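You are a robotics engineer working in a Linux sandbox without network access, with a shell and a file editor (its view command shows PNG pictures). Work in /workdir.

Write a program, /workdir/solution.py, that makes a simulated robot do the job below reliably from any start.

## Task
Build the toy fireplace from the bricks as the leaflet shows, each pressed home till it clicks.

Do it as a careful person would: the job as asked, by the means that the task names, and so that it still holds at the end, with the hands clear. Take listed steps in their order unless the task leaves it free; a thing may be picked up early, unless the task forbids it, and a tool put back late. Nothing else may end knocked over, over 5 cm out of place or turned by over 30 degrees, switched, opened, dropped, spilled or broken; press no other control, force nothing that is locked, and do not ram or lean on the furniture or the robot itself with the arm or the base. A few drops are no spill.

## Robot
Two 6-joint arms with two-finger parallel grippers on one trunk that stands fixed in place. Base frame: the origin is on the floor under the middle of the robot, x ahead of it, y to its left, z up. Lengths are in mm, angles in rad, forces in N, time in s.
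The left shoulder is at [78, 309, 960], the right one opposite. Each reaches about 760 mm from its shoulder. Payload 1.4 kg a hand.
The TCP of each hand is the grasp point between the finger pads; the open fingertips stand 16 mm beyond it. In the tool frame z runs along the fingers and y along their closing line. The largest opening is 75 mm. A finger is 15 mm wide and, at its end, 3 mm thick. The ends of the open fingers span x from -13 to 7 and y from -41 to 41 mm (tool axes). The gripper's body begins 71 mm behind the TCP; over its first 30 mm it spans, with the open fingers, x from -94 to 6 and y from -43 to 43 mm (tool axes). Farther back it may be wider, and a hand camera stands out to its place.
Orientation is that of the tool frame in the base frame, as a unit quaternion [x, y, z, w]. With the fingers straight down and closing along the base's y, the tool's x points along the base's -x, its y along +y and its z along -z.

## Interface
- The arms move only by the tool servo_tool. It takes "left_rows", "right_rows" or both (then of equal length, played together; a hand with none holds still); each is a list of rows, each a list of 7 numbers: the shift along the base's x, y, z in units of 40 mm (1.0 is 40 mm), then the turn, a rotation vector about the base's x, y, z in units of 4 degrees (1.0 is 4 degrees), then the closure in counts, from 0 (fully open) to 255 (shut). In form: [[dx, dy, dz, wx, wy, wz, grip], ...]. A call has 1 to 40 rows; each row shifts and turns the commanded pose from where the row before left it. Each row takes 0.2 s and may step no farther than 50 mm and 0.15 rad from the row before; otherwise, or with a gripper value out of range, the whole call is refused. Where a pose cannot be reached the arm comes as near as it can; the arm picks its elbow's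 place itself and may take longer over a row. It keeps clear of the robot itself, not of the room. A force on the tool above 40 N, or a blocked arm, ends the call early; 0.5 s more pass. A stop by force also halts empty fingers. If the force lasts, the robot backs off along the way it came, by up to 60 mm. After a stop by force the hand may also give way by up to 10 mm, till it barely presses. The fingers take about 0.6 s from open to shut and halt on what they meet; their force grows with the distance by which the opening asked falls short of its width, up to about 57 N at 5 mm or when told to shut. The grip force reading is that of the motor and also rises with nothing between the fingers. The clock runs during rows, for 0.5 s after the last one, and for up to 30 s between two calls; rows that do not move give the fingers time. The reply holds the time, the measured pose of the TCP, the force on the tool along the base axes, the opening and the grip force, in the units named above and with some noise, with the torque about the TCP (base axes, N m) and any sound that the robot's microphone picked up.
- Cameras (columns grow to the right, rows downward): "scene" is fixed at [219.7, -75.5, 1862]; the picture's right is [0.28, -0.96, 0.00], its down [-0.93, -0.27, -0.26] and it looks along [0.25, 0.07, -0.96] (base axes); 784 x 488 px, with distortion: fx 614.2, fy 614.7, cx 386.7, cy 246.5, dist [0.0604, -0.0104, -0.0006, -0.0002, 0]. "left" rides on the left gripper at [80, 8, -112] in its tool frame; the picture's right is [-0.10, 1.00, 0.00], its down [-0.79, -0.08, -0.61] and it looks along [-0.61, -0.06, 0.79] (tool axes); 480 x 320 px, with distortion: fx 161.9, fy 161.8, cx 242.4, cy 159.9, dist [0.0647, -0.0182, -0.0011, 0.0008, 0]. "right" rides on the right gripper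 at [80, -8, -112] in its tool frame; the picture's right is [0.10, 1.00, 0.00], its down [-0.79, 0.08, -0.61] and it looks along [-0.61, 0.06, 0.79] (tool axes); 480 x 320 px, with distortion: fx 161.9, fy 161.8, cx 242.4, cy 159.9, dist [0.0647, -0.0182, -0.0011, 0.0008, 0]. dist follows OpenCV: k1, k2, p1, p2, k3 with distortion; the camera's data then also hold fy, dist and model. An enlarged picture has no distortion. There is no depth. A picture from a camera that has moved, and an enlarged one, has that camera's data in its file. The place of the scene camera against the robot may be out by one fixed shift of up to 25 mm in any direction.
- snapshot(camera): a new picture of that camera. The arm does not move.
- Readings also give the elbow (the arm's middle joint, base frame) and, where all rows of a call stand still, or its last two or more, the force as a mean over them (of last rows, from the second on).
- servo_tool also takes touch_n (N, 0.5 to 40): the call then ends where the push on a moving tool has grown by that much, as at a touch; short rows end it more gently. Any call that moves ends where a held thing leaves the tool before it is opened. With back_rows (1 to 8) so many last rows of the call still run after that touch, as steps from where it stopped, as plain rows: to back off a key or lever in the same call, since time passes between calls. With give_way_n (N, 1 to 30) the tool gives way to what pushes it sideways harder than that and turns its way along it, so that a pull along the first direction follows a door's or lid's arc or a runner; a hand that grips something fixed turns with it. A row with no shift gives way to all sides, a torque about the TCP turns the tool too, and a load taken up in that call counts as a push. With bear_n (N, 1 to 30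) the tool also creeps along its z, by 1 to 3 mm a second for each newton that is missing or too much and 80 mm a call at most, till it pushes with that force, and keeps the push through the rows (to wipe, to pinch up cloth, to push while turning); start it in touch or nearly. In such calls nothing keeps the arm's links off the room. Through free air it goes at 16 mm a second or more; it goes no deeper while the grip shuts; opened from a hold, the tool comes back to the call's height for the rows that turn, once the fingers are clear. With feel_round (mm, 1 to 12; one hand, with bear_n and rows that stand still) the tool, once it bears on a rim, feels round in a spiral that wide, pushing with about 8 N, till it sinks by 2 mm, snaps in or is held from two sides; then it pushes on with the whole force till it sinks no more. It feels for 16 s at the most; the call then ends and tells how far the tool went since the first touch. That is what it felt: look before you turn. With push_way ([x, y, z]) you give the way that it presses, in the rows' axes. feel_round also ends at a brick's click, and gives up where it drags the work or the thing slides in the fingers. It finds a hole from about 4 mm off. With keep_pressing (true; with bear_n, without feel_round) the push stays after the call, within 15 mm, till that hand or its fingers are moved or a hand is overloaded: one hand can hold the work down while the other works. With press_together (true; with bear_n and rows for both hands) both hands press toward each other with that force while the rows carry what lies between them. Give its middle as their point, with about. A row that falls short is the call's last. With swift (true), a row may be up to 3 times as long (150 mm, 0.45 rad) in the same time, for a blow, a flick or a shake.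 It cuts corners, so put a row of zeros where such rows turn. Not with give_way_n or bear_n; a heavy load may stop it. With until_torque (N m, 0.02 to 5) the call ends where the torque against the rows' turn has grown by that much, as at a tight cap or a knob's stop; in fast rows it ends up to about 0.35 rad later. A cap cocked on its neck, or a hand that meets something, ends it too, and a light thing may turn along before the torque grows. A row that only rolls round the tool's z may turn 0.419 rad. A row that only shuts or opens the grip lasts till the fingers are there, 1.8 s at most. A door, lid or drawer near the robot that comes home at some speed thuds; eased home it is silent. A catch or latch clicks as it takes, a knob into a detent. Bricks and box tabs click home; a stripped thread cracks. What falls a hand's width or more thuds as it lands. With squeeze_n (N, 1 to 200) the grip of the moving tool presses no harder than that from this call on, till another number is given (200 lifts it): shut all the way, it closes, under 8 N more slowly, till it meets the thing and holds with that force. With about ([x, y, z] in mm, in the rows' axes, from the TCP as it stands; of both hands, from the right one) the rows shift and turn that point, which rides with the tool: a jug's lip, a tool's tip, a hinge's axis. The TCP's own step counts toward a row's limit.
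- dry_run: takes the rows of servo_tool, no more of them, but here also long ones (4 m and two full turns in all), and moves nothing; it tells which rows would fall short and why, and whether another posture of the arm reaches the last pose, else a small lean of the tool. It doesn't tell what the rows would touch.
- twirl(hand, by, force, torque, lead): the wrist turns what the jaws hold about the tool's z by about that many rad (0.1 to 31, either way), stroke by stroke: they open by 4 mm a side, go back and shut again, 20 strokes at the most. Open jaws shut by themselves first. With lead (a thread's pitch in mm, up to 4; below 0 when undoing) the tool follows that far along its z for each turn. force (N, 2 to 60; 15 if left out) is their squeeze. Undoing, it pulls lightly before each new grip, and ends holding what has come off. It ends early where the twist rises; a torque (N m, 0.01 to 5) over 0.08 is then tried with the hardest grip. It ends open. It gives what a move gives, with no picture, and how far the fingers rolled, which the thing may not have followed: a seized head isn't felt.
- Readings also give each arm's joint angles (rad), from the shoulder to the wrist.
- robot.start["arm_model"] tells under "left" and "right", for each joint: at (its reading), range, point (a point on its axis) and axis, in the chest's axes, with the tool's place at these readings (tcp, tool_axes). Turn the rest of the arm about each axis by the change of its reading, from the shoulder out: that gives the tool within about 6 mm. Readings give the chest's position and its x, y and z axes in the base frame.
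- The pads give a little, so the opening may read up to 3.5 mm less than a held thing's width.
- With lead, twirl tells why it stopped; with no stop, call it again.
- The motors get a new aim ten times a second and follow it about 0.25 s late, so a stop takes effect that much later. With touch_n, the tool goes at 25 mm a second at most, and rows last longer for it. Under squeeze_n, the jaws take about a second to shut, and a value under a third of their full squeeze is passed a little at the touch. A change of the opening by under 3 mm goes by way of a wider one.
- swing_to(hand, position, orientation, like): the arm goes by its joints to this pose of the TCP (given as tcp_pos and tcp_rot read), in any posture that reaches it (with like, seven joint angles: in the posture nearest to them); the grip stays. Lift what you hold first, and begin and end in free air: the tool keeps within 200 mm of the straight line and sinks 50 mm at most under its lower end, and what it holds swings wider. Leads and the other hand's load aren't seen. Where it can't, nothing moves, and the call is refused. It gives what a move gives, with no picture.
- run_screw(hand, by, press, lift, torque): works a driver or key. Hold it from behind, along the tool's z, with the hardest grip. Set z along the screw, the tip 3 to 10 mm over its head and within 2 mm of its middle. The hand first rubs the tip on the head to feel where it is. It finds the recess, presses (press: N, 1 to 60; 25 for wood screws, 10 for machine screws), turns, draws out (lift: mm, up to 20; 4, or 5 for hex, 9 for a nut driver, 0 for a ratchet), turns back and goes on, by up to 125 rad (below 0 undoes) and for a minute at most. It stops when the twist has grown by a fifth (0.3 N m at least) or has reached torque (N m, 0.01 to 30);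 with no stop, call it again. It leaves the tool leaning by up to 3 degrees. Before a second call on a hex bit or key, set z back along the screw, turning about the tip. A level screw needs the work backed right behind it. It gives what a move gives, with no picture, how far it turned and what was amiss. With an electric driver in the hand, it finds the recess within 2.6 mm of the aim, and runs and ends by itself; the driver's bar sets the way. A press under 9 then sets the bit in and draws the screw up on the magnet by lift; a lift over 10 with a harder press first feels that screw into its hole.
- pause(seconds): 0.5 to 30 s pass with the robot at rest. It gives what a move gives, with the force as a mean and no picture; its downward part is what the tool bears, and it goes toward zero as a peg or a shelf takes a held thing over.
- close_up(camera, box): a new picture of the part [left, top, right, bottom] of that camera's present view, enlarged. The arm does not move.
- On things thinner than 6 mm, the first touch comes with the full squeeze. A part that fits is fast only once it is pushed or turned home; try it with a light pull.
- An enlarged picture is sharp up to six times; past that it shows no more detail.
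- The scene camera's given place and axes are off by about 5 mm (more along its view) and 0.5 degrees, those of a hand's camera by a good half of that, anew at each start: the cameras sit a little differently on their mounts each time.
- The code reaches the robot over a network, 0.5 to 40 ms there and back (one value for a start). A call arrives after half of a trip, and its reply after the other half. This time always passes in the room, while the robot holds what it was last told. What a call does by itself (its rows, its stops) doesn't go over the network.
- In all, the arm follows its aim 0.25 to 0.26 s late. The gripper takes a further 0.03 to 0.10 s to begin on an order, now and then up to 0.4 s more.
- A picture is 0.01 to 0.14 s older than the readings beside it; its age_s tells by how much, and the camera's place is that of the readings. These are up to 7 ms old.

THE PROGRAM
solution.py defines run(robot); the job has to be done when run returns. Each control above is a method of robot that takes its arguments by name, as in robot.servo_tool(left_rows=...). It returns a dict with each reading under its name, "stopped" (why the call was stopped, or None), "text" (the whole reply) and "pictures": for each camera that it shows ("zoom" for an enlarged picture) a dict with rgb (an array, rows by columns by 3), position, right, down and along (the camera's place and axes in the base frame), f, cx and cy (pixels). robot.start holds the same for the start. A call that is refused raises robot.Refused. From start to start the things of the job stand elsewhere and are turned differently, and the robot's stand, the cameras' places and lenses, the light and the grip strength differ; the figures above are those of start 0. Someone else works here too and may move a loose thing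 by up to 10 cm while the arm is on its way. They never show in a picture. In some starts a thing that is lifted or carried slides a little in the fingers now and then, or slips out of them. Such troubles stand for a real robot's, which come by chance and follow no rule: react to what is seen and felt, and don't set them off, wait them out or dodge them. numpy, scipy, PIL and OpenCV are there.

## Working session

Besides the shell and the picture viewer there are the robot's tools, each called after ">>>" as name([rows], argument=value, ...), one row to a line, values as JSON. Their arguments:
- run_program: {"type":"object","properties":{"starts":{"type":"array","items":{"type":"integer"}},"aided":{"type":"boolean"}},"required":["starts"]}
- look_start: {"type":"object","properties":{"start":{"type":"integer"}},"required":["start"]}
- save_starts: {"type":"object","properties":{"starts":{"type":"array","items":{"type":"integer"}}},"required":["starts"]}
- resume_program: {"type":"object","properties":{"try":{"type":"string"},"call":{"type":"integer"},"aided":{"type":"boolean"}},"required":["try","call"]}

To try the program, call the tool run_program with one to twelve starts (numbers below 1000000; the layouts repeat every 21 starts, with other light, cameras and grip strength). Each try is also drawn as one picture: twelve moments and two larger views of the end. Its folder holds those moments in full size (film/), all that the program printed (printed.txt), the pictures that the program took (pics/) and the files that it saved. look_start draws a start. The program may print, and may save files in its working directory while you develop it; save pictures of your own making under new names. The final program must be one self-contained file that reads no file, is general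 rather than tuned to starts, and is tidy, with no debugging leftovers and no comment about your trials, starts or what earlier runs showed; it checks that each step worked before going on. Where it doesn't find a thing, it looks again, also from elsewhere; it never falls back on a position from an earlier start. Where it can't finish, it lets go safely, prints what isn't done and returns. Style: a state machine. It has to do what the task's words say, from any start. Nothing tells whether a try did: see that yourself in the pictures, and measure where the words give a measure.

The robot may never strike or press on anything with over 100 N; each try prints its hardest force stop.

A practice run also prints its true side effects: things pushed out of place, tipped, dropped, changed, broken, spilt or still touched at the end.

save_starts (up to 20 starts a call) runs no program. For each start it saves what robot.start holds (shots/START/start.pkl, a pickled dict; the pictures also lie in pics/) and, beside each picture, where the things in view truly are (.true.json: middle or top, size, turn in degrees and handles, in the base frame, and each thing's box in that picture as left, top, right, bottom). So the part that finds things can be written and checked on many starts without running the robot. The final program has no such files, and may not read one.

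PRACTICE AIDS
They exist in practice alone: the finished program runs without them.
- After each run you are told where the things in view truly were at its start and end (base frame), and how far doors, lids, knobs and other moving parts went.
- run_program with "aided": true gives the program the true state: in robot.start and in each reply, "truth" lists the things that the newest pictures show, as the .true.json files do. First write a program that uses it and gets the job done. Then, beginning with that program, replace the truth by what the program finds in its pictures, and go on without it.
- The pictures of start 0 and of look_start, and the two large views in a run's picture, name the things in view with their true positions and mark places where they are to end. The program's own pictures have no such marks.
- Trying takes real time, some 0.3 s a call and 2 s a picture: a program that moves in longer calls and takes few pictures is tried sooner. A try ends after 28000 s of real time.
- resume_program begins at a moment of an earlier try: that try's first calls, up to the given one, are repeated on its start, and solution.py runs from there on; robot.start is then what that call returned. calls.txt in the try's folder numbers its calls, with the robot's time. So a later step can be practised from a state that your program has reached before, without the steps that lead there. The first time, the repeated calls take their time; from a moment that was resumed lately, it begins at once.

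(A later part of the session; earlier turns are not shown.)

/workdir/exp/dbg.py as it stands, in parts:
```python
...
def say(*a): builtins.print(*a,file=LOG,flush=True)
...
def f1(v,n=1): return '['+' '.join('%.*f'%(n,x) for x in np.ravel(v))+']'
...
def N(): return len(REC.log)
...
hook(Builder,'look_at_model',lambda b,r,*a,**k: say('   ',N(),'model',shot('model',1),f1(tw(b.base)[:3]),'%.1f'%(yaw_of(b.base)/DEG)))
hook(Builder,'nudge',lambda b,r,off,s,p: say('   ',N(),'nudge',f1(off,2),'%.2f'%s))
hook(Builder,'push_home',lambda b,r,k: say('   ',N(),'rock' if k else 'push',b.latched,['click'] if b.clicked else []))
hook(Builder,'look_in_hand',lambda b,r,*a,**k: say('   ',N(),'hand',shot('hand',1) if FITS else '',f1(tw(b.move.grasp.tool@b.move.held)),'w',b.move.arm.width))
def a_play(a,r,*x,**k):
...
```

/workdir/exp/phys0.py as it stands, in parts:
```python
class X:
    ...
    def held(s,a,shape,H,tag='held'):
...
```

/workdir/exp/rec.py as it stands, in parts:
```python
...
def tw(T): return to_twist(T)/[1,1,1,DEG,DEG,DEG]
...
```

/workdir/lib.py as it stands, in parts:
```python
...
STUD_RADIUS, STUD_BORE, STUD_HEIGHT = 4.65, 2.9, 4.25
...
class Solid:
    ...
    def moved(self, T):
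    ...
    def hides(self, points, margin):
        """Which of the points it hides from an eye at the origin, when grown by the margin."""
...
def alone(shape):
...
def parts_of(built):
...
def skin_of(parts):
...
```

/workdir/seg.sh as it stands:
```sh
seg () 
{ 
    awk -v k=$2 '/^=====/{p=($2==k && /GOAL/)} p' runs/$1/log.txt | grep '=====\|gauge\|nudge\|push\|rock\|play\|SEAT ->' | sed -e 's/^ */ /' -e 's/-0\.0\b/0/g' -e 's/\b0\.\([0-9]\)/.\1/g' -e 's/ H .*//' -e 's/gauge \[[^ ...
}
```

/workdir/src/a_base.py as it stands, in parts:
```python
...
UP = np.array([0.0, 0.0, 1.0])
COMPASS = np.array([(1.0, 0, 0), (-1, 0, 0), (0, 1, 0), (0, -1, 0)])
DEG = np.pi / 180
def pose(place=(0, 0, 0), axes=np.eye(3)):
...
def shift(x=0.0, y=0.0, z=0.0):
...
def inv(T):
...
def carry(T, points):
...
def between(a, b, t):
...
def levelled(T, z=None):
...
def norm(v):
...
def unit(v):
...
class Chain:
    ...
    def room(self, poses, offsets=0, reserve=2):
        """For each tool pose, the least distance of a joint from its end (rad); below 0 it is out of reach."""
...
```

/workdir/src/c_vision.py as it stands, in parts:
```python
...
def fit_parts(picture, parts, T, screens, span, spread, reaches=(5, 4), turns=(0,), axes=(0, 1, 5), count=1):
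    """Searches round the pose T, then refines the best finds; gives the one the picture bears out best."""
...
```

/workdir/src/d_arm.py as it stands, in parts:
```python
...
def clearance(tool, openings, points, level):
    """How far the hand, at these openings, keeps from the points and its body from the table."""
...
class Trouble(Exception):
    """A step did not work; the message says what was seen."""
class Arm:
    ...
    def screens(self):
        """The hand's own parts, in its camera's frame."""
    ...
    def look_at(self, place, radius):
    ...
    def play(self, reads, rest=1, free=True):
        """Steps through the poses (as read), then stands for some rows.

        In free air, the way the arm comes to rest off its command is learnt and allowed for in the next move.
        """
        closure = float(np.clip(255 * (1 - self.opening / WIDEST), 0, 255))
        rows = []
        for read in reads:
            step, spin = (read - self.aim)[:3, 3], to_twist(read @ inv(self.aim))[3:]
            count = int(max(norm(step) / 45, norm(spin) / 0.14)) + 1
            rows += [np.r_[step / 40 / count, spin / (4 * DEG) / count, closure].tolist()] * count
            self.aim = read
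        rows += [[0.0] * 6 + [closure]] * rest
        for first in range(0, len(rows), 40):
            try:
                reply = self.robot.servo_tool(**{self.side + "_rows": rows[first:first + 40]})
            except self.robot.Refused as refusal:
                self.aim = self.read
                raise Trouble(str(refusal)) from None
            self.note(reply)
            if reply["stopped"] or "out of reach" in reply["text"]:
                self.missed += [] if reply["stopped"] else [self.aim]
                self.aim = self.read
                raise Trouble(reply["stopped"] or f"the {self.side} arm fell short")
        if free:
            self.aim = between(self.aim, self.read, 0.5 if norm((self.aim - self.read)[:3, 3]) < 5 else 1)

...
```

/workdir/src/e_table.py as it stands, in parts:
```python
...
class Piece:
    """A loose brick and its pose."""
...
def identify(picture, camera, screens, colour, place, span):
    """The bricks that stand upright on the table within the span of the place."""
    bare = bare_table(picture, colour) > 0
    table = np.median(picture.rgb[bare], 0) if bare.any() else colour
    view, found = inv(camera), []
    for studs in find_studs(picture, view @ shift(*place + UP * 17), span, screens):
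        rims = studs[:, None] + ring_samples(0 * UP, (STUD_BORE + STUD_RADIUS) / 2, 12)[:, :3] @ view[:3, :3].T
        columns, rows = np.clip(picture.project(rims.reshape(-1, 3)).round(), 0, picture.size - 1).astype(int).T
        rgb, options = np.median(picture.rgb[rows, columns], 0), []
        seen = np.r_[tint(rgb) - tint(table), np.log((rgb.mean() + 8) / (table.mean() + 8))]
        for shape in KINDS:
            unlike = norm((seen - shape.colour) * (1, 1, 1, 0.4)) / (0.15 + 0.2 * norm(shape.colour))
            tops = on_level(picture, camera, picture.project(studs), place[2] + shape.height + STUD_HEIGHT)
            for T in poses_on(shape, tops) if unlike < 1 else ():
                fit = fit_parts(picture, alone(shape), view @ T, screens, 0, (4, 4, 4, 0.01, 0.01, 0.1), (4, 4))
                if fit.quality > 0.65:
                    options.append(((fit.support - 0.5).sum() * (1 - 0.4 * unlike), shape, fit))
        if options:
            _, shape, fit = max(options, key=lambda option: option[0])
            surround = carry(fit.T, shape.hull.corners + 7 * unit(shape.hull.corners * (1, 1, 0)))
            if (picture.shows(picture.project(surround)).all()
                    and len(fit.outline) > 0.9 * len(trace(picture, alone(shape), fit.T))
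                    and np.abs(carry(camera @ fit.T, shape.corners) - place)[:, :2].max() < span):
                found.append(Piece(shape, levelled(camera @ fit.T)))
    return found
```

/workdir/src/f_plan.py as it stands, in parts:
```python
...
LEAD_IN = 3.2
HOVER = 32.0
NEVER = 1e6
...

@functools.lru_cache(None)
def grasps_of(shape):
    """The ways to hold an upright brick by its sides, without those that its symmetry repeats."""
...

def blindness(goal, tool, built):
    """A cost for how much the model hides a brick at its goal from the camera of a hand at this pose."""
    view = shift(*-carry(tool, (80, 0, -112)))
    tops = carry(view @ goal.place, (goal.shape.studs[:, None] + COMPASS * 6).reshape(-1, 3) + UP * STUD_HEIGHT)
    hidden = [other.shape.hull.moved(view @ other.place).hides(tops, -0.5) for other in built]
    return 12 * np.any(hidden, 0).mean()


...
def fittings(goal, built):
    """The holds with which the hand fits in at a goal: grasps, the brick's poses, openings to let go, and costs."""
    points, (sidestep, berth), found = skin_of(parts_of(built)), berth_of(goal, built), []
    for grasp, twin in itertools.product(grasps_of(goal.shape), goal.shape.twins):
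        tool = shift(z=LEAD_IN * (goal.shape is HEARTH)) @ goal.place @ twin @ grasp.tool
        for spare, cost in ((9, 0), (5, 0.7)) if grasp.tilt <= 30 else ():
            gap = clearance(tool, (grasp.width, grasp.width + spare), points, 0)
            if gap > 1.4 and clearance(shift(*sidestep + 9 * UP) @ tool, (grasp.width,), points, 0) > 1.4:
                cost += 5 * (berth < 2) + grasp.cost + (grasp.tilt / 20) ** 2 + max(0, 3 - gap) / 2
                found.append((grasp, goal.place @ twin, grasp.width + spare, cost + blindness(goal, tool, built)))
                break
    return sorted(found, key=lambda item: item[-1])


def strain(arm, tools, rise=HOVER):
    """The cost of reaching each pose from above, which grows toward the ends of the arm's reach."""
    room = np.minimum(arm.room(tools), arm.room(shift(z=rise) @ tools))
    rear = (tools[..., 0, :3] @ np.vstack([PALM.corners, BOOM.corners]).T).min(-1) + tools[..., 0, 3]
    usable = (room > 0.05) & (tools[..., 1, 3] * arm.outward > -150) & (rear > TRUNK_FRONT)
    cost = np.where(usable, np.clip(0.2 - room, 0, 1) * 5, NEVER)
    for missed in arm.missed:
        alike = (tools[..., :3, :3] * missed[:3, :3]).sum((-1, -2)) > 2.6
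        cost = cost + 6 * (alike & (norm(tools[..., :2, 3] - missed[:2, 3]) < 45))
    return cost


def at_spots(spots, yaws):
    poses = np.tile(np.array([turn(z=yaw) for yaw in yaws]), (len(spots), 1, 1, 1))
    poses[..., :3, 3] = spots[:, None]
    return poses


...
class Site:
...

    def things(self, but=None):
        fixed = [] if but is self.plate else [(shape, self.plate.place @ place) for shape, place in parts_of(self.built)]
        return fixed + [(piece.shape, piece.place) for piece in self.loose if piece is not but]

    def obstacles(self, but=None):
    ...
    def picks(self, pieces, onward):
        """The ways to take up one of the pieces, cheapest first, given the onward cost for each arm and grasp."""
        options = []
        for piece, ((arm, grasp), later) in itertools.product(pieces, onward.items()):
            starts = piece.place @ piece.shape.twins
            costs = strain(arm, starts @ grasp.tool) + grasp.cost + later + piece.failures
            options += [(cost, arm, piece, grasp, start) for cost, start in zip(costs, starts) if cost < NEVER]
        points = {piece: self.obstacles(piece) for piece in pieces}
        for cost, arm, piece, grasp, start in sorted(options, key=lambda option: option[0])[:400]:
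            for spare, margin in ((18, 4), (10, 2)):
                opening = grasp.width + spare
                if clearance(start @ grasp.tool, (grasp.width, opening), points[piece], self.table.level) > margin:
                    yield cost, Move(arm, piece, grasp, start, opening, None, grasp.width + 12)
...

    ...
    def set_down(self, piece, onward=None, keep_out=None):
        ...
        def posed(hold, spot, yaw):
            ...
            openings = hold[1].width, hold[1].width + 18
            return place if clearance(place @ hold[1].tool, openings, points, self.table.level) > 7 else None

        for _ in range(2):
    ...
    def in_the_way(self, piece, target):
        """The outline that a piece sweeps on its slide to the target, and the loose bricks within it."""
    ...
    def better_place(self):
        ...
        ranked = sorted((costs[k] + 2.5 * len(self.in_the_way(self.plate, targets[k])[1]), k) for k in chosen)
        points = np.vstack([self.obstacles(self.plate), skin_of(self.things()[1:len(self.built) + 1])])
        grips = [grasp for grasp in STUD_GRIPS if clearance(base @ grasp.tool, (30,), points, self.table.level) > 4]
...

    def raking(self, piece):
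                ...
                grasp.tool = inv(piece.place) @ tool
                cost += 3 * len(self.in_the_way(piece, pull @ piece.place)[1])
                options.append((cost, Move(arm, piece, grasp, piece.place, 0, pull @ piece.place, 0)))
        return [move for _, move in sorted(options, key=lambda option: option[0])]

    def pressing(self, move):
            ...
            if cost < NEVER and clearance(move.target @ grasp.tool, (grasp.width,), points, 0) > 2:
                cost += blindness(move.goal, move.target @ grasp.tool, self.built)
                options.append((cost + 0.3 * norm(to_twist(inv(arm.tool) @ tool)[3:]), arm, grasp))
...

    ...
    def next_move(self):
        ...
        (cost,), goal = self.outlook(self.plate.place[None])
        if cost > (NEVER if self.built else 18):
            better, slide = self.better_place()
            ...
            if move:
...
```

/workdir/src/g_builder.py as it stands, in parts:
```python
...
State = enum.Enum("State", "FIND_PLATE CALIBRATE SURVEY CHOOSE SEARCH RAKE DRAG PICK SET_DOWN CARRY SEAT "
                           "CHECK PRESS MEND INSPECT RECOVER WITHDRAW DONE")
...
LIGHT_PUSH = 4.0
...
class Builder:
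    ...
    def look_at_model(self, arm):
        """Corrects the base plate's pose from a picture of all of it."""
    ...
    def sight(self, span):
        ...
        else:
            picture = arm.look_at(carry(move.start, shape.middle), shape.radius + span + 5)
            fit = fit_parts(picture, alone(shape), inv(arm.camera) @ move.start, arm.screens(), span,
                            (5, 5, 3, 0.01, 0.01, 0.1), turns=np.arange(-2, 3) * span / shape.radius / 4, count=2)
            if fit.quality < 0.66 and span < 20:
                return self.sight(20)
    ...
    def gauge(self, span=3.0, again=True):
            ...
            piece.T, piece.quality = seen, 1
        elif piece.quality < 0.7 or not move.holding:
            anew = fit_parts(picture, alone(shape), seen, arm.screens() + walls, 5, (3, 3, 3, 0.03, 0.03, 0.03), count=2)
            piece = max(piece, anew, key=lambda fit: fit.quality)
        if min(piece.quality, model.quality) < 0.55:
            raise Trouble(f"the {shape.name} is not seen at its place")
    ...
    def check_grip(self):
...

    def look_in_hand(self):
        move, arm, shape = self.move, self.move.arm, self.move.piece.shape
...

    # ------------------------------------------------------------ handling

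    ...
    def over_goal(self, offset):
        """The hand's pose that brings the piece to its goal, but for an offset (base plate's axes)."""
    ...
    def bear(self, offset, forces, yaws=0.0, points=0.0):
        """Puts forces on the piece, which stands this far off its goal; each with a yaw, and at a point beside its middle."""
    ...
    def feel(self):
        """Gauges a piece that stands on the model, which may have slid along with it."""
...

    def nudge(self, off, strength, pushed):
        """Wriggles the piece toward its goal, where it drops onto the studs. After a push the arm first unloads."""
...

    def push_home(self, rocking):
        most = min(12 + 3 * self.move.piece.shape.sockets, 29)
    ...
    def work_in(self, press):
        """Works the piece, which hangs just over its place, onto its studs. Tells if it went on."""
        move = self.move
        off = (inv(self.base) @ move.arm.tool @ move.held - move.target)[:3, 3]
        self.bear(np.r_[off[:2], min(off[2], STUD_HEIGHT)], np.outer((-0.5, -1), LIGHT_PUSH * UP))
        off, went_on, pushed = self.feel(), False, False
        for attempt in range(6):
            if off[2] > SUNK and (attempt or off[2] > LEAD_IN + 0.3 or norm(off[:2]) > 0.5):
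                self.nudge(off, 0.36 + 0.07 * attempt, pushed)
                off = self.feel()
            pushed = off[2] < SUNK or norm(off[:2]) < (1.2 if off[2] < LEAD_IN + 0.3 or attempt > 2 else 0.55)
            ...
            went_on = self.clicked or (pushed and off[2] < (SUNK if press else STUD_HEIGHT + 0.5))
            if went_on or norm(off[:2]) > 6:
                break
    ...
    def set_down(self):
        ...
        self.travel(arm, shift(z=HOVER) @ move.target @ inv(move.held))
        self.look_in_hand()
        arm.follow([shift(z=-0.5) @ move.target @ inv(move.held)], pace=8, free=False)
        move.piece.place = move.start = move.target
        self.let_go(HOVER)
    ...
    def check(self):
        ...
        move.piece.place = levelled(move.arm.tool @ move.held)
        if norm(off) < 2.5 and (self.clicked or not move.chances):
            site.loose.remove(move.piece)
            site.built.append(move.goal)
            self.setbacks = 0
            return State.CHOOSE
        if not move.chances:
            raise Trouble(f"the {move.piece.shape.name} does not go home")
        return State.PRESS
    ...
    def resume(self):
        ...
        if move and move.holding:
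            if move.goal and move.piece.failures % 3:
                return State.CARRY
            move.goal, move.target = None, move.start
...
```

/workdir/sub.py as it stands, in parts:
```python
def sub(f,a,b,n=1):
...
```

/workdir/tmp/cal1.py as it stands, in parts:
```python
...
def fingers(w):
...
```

```bash
cd /workdir && ./py - <<'EOF'
from sub import *
A='src/a_base.py';C='src/c_vision.py';G='src/g_builder.py'; F='src/f_plan.py'; D='src/d_arm.py'; E='src/e_table.py'
sub(D,'''            if reply["stopped"] or "out of reach" in reply["text"]:
                self.missed += [] if reply["stopped"] else [self.aim]
''','''            if reply["stopped"] or (reads and "out of reach" in reply["text"]):
                self.missed += [] if reply["stopped"] else [self.aim]
''')
between(F,"    cost = np.where(usable","def at_spots",'''    misses = sum(((tools[..., :3, :3] * missed[:3, :3]).sum((-1, -2)) > 2.7)
                 & (norm(tools[..., :2, 3] - missed[:2, 3]) < 30) for missed in arm.missed)
    return np.where(usable, np.clip(0.2 - room, 0, 1) * 5 + 2.0 * misses ** 2, NEVER)


''')
sub(F,'''"""The cost of reaching each pose from above, which grows toward the ends of the arm's reach."""''','''"""The cost of reaching each pose from above; it grows toward the ends of the arm's reach, and where it failed."""''')
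between(F,"def blindness(","@functools.lru_cache(None)\ndef fittings",'''def blindness(shape, place, tool, things):
    """A cost for how much the things hide a brick from the camera of a hand at this pose."""
    view = shift(*-carry(tool, (80, 0, -112)))
    tops = carry(view @ place, (shape.studs[:, None] + COMPASS * 6).reshape(-1, 3) + UP * STUD_HEIGHT)
    return 12 * np.any([kind.hull.moved(view @ T).hides(tops, -0.5) for kind, T in things], 0).mean()


''')
sub(F,"                found.append((grasp, goal.place @ twin, grasp.width + spare, cost + blindness(goal, tool, built)))",
'''                cost += blindness(goal.shape, goal.place, tool, parts_of(built))
                found.append((grasp, goal.place @ twin, grasp.width + spare, cost))''')
sub(F,"blindness(move.goal, move.target @ grasp.tool, self.built)","blindness(move.goal.shape, move.target, move.target @ grasp.tool, parts_of(self.built))")
sub(F,'''    def things(self, but=None):
        fixed = [] if but is self.plate else [(shape, self.plate.place @ place) for shape, place in parts_of(self.built)]
        return fixed + [(piece.shape, piece.place) for piece in self.loose if piece is not but]
''','''    def model(self):
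        return [(shape, self.plate.place @ place) for shape, place in parts_of(self.built)]

    def things(self, but=None):
        loose = [(piece.shape, piece.place) for piece in self.loose if piece is not but]
        return loose if but is self.plate else self.model() + loose

    def in_sight(self, piece, tool):
        """Whether the camera of a hand at this pose sees all of the loose piece past the model."""
        return not blindness(piece.shape, shift(z=-piece.shape.height) @ piece.place, tool, self.model()[1:])
''')
sub(F,"skin_of(self.things()[1:len(self.built) + 1])","skin_of(self.model()[1:])")
sub(F,"            for spare, margin in ((18, 4), (10, 2)):\n","            for spare, margin in ((18, 4), (10, 2)) if self.in_sight(piece, start @ grasp.tool) else ():\n")
sub(F,'''            return place if clearance(place @ hold[1].tool, openings, points, self.table.level) > 7 else None
''','''            tool = place @ hold[1].tool
            if clearance(tool, openings, points, self.table.level) > 7 and self.in_sight(Piece(piece.shape, place), tool):
                return place
            return None
''')
sub(F,"                cost += 3 * len(self.in_the_way(piece, pull @ piece.place)[1])\n",
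'''                cost += 3 * len(self.in_the_way(piece, pull @ piece.place)[1]) + 5 * (not self.in_sight(piece, tool))
''')
sub(F,"if cost > (NEVER if self.built else 18):","if cost > (NEVER if self.built else 10):")
sub(E,"found.append(Piece(shape, levelled(camera @ fit.T)))","found.append(Piece(shape, levelled(camera @ fit.T, place[2])))")
between(G,"            picture = arm.look_at(carry(move.start","            if fit.quality < 0.66",'''            picture, view = arm.look_at(carry(move.start, shape.middle), shape.radius + span + 5), inv(arm.camera)
            walls = [kind.hull.moved(view @ place) for kind, place in self.site.model()[1:]]
            fit = fit_parts(picture, alone(shape), view @ move.start, arm.screens() + walls, span,
                            (5, 5, 2 + span / 3, 0.01, 0.01, 0.1), (7, 6, 5, 4) if span > 5 else (5, 4),
                            np.arange(-2, 3) * min(span / shape.radius / 4, 0.15), count=2)
''')
between(G,"        elif piece.quality < 0.7 or not move.holding:","        if min(piece.quality",'''        elif not move.holding:
            anew = fit_parts(picture, alone(shape), seen, arm.screens() + walls, 5, (3, 3, 3, 0.03, 0.03, 0.03), count=2)
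            piece = max(piece, anew, key=lambda fit: fit.quality)
        elif piece.quality < 0.75:
            piece = max(piece, self.fit_in_hand(picture, walls), key=lambda fit: fit.quality)
''')
between(G,"    def look_in_hand(self):","    # ------------------------------------------------------------ handling",'''    def fit_in_hand(self, picture, walls=()):
        """Seeks the held piece, which may have slid or turned between the pads."""
        move, arm = self.move, self.move.arm
        closing = np.abs(move.held[1, :3]).argmax()
        axes = tuple(np.delete(np.arange(3), closing)) + (3 + closing,)
        for span, turns, count in ((5, (0,), 2), (14, np.arange(-6, 7) * 5 * DEG, 4)):
            fit = fit_parts(picture, alone(move.piece.shape), inv(arm.eye) @ move.held, arm.screens() + list(walls),
                            span, (3, 3, 3, 0.04, 0.04, 0.04), turns=turns, axes=axes, count=count)
            if fit.quality > 0.72:
                break
        return fit

    def look_in_hand(self):
        """Measures how the piece sits in the fingers. Tells if it was made out."""
        move, arm, shape = self.move, self.move.arm, self.move.piece.shape
        self.check_grip()
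        fit = self.fit_in_hand(arm.look_at(carry(arm.tool @ move.held, shape.middle), shape.radius + 12))
        if fit.quality > 0.6:
            move.held = arm.eye @ fit.T
        return fit.quality > 0.6

''')
sub(G,'''        self.look_in_hand()
        self.look_at_model(arm)
''','''        if not self.look_in_hand() or not fits_in(move, built):
            move.goal = None
            raise Trouble(f"the {move.piece.shape.name} does not sit right in the fingers")
        self.look_at_model(arm)
''')
sub(F,'''def strain(''','''def fits_in(move, built):
    """Whether the hand, as it now holds the piece, has room to set it on its studs."""
    tool = shift(z=LEAD_IN) @ move.target @ inv(move.held)
    return clearance(tool, (move.grasp.width,), skin_of(parts_of(built)), 0) > 0.3


def strain(''')
sub(G,"            if went_on or norm(off[:2]) > 6:","            if went_on or norm(off[:2]) > 6 or off[2] > STUD_HEIGHT + 1.5:")
sub(G,"        if norm(off) < 2.5 and (self.clicked or not move.chances):","        if norm(off) < 6 if self.clicked else norm(off) < 2.5 and not move.chances:")
sub(G,'''        move = self.move
        if move:
            arm = move.arm
            move.piece.failures += 1
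''','''        move = self.move
        if move:
            arm = move.arm
            move.piece.failures += 1
            arm.missed.append(arm.tool)
''')
sub(G,"            if move.goal and move.piece.failures % 3:\n","            if move.goal and move.piece.failures % 3 and move.arm.room(self.over_goal(UP * HOVER)) > 0:\n")
sub(G,'''            self.setbacks = 0
            return State.CHOOSE''','''            self.setbacks = 0
            for arm in self.arms:
                arm.missed.clear()
            return State.CHOOSE''')
# nudge
between(G,"    def nudge(","    def push_home(",'''    def nudge(self, aside, pushed):
        """Wriggles the piece sideways, so that it drops onto the studs. After a push the arm first unloads."""
        shares = np.array([0, 0, 0.3, 0.6, 0.8, 1, 1, 1, 1, 0.5, 0])
        loads = np.r_[[0.0 if pushed else 1.0] * 2, np.ones(9)]
        yaws = np.r_[0, 0, 0.5, -1, 1, -1, 1, -1, 0.9, -0.7, 0.2] * (0.5 / self.move.piece.shape.radius + 0.4 * DEG)
        self.bear(UP * STUD_HEIGHT, LIGHT_PUSH * (np.outer(shares, aside) - np.outer(loads, UP)), yaws)

''')
sub(G,"        off, went_on, pushed = self.feel(), False, False\n","        off, bias, pushed = self.feel(), np.zeros(3), False\n")
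sub(G,'''                self.nudge(off, 0.36 + 0.07 * attempt, pushed)
''','''                self.nudge(bias - 0.32 * unit(off * (1, 1, 0)), pushed)
                bias -= 0.09 * np.clip(off * (2, 2, 0), -1, 1)
''')
sub('exp/dbg.py',"lambda b,r,off,s,p: say('   ',N(),'nudge',f1(off,2),'%.2f'%s)","lambda b,r,off,p: say('   ',N(),'nudge',f1(off,2),'%.1f'%norm(off))")
sub('exp/dbg.py',"f1(tw(b.move.grasp.tool@b.move.held)),'w'","f1(tw(b.move.grasp.tool@b.move.held)),'w'")
EOF
./build.sh rec dbg cfg; . ./seg.sh; seg 017_start0 2; seg 017_start19 5; (./py tmp/pl2.py 12 2 > tmp/o1.txt 2>&1 & ./py tmp/pl2.py 19 3 > tmp/o2.txt 2>&1; wait); cat tmp/o1.txt tmp/o2.txt | grep -v ' place ' | cut -c1-130
```

```text
 ===== 2 orange sloped brick right spin 0 tilt -20 [.0 .0 9.9] [400 -359 -59] GOAL
 199  [-.12 -2.61 10.47] [-.4 .0 .2] F 2 [524.0 -173.5 739.8] -169.0
 201  [.29 -1.52 6.61] [.3 -.1 .3] F 0 [524.3 -174.2 739.7] -169.2
 203  [-.44 -2.01 4.83] [.1 .3 .2] F 4 [524.3 -174.1 738.5] -169.3
 204 nudge .36
 205  [-.38 -1.99 4.48] [.4 .2 -.1] F 6 [524.8 -176.5 738.9] -169.2
 206 nudge .43
 207  [-.30 -1.47 4.64] [.5 .4 0] F 6 [525.3 -179.0 738.3] -169.4
 208 nudge .50
 209  [-.27 -1.12 4.60] [.6 .4 .0] F 6 [526.0 -182.0 738.2] -169.4
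 210 nudge .57
 211  [.04 .02 3.42] [.8 .4 .0] F 5 [526.5 -183.9 738.0] -169.5
 play 212 right ['heard: click, pop']
 212 push 2 []
 213  [.00 -.15 .68] [0 .2 .3] F 8 [526.6 -184.9 738.3] -169.7
 214 rock 3 ['click']
 play 215 right ['heard: pop']
 217 SEAT -> CHECK
 218  [-.10 -.02 .96] [.6 .2 .1] F -2 [525.6 -183.6 740.5] -169.5
 220  [-.23 -.21 .16] [.1 .5 .0] F -0 [527.3 -183.5 739.7] -169.8
 222  [-.34 -.26 .04] [.1 .6 0] F 2 [527.2 -183.0 739.5] -169.7
 224  [-.35 -.27 .06] [.0 .5 .0] F 2 [527.5 -183.4 739.8] -169.7
 226  [-.14 -.17 .23] [-.4 .0 -.1] F 5 [527.1 -183.1 739.0] -169.7
 229  [-.24 -.17 -.04] [-.5 -.1 -.1] F -2 [527.2 -181.5 739.9] -169.5
 ===== 5 red 2x2 brick left spin 0 tilt 20 [-6.0 .0 9.9] [508 479 -18] GOAL
 331  [-3.31 1.74 11.13] [-.2 .3 .3] F 2 [488.9 67.7 739.5] -139.6
 333  [-1.02 .34 6.17] [-.2 -.1 .2] F 1 [488.9 67.7 739.5] -139.6
 335  [-.06 .11 2.98] [-.2 -.1 -.1] F 4 [488.2 69.1 738.9] -139.3
 336 push 6 ['click']
 play 337 left ['heard: pop']
 339 SEAT -> CHECK
 340  [-.01 -.15 .40] [.8 -.1 -.1] F -2 [489.2 68.9 740.3] -139.3
 342  [.26 .02 -.32] [.8 0 -.3] F -1 [489.5 69.9 739.7] -139.1
 344  [.13 .14 .23] [.8 -.2 0] F 1 [489.8 69.5 739.8] -139.2
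 346  [.09 .16 .35] [.8 -.2 .1] F 2 [489.7 69.9 740.0] -139.1
 348  [.10 .18 .24] [.5 -.4 .1] F 6 [489.3 69.9 739.0] -139.1
 351  [.27 .04 -.45] [.5 0 -.3] F -1 [490.0 70.4 740.2] -139.1
===== 12 [ 547.19 -206.54  739.67    0.      0.     88.81] [] [     15.24 2000014.95]
  drag  green base plate     right spin 270 tilt 10 [-0.    3.5   8.22] [ 547. -207.] [ 527. -227.   89.] 5.0s
     -> [7.07 6.84]
  relay black 1x4 brick      left  spin 0 tilt 10 [0.   0.   8.72] [534. 241.] [400. -60. -30.] 0.5s
  relay beige 2x3 plate      left  spin 0 tilt 40 [0.  0.  7.5] [705. 215.] [400. -80. -15.] 0.6s
  relay white arch           right spin 0 tilt 40 [-6.  0. 12.] [ 674. -247.] [ 440. -420.  -60.] 0.4s
  rake  white 1x2 brick      left  spin 0 tilt 0 [-3.98  0.41 23.45] [732.  37.] [611.  85. 165.] 0.9s
  relay white 1x2 brick      left  spin 0 tilt 30 [ 0.  0. 11.] [611.  85.] [ 420. -100.  -45.] 0.6s
  relay brown 2x4 plate      left  spin 0 tilt 10 [0.   0.   4.22] [494.  50.] [460.  20. -75.] 0.4s
  relay grey sloped brick    right spin 180 tilt 30 [ 0.  0. 11.] [ 637. -373.] [ 560. -380. -120.] 0.8s
  relay yellow round brick   right spin 0 tilt 40 [-1.5  0.  12. ] [ 653. -129.] [500. -80.   0.] 0.6s
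===== 2 [ 527.69 -183.06  739.63    0.      0.     89.69] ['white arch', 'grey sloped brick'] [13.75  9.82]
  relay red 2x2 brick        left  spin 0 tilt 0 [0.  0.  7.5] [470. 290.] [480.   0.  75.] 1.3s
  relay red 2x2 brick        left  spin 0 tilt 40 [ 0.  0. 12.] [593.  23.] [460. -20.   0.] 1.1s
  rake  red 2x2 brick        left  spin 0 tilt 0 [ 3.52 -1.9  23.45] [713.  79.] [619. 111.  10.] 0.9s
  relay red 2x2 brick        left  spin 0 tilt 30 [ 0.  0. 11.] [619. 111.] [480. -20. -45.] 0.7s
  NONE white arch []
  relay brown 2x4 plate      left  spin 0 tilt 0 [0. 0. 3.] [431. 203.] [420.  60. -30.] 0.4s
  NONE grey sloped brick [array([ 629.78, -163.72,  749.25])]
  NONE grey sloped brick [array([ 629.78, -163.72,  749.25])]
  relay yellow round brick   left  spin 0 tilt -20 [-1.5   0.    9.89] [546.  45.] [480. -40.  75.] 0.9s
  relay yellow round brick   left  spin 0 tilt 40 [-1.5  0.  12. ] [691. 164.] [500. -40.   0.] 0.5s
===== 19 [472.28  73.9  740.16   0.     0.    41.65] ['grey sloped brick'] [6.93 7.42]
  rake  black 1x4 brick      left  spin 0 tilt 0 [ 2.38 -3.21 23.45] [676. 151.] [632. 161.  40.] 0.9s
  rake  black 1x4 brick      left  spin 0 tilt 0 [ 2.38 -3.21 23.45] [632. 161.] [592. 141.  40.] 0.9s
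  relay black 1x4 brick      left  spin 0 tilt 30 [ 0.  0. 11.] [592. 141.] [380. 160. -30.] 0.5s
  rake  beige 2x3 plate      left  spin 0 tilt 0 [-2.71 -2.95 10.65] [751. 363.] [648. 354. 138.] 1.0s
  relay beige 2x3 plate      left  spin 90 tilt 40 [0.  0.  7.5] [648. 354.] [380. 160. 180.] 0.7s
  rake  red 2x2 brick        left  spin 0 tilt 0 [-0.93 -3.89 23.45] [644.  68.] [602.  84.  82.] 1.1s
  rake  red 2x2 brick        left  spin 0 tilt 0 [-0.93 -3.89 23.45] [602.  84.] [560. 101.  82.] 1.4s
  rake  red 2x2 brick        left  spin 0 tilt 0 [-0.93 -3.89 23.45] [560. 101.] [526. 131.  82.] 1.3s
  rake  red 2x2 brick        left  spin 0 tilt 0 [-0.81 -3.92 23.45] [526. 131.] [484. 146.  82.] 1.6s
  rake  red 2x2 brick        left  spin 0 tilt 0 [-0.81 -3.92 23.45] [484. 146.] [442. 162.  82.] 2.2s
  relay white arch           right spin 0 tilt -10 [0.   0.   8.72] [ 583. -163.] [ 400. -100.   60.] 0.4s
  NONE grey sloped brick []
  NONE grey sloped brick []
  relay grey 2x2 brick       right spin 0 tilt 0 [0.  0.  7.5] [ 480. -321.] [400. -80.  60.] 0.4s
===== 3 [ 500.23 -120.66  739.79    0.      0.     95.98] [] [7.42 7.19]
  rake  black 1x4 brick      left  spin 0 tilt 0 [ 3.43 -2.07 23.45] [694.  83.] [632. 133.  12.] 0.9s
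  relay black 1x4 brick      left  spin 0 tilt 30 [ 0.  0. 11.] [632. 133.] [400.  80. -60.] 0.5s
  relay beige 2x3 plate      left  spin 0 tilt 20 [0.   0.   5.39] [564. 105.] [400.  80. -60.] 0.7s
  relay red 2x2 brick        left  spin 0 tilt 0 [0.  0.  7.5] [488. 165.] [400.  60.  60.] 1.2s
  relay red 2x2 brick        left  spin 0 tilt -10 [0.   0.   8.72] [575. 211.] [400.  60.  75.] 1.0s
  relay red 2x2 brick        left  spin 0 tilt 10 [0.   0.   8.72] [561. 295.] [400.  60.  45.] 0.7s
  relay brown 2x4 plate      left  spin 0 tilt 0 [0. 0. 3.] [468. 242.] [400.  80. -60.] 0.8s
  rake  brown 2x4 plate      left  spin 0 tilt 0 [-1.13 -3.84 10.65] [609. -45.] [560. -14.  74.] 1.1s
  rake  brown 2x4 plate      left  spin 0 tilt 0 [-1.13 -3.84 10.65] [560. -14.] [522.  10.  74.] 1.0s
  rake  brown 2x4 plate      left  spin 0 tilt 0 [-1.13 -3.84 10.65] [522.  10.] [483.  34.  74.] 1.0s
  rake  grey 2x2 brick       right spin 0 tilt 0 [ 3.98  0.44 23.45] [ 658. -148.] [ 632. -184.    8.] 0.9s
  rake  grey 2x2 brick       right spin 0 tilt 0 [ 3.99  0.25 23.45] [ 632. -184.] [ 588. -193.    8.] 1.0s
```

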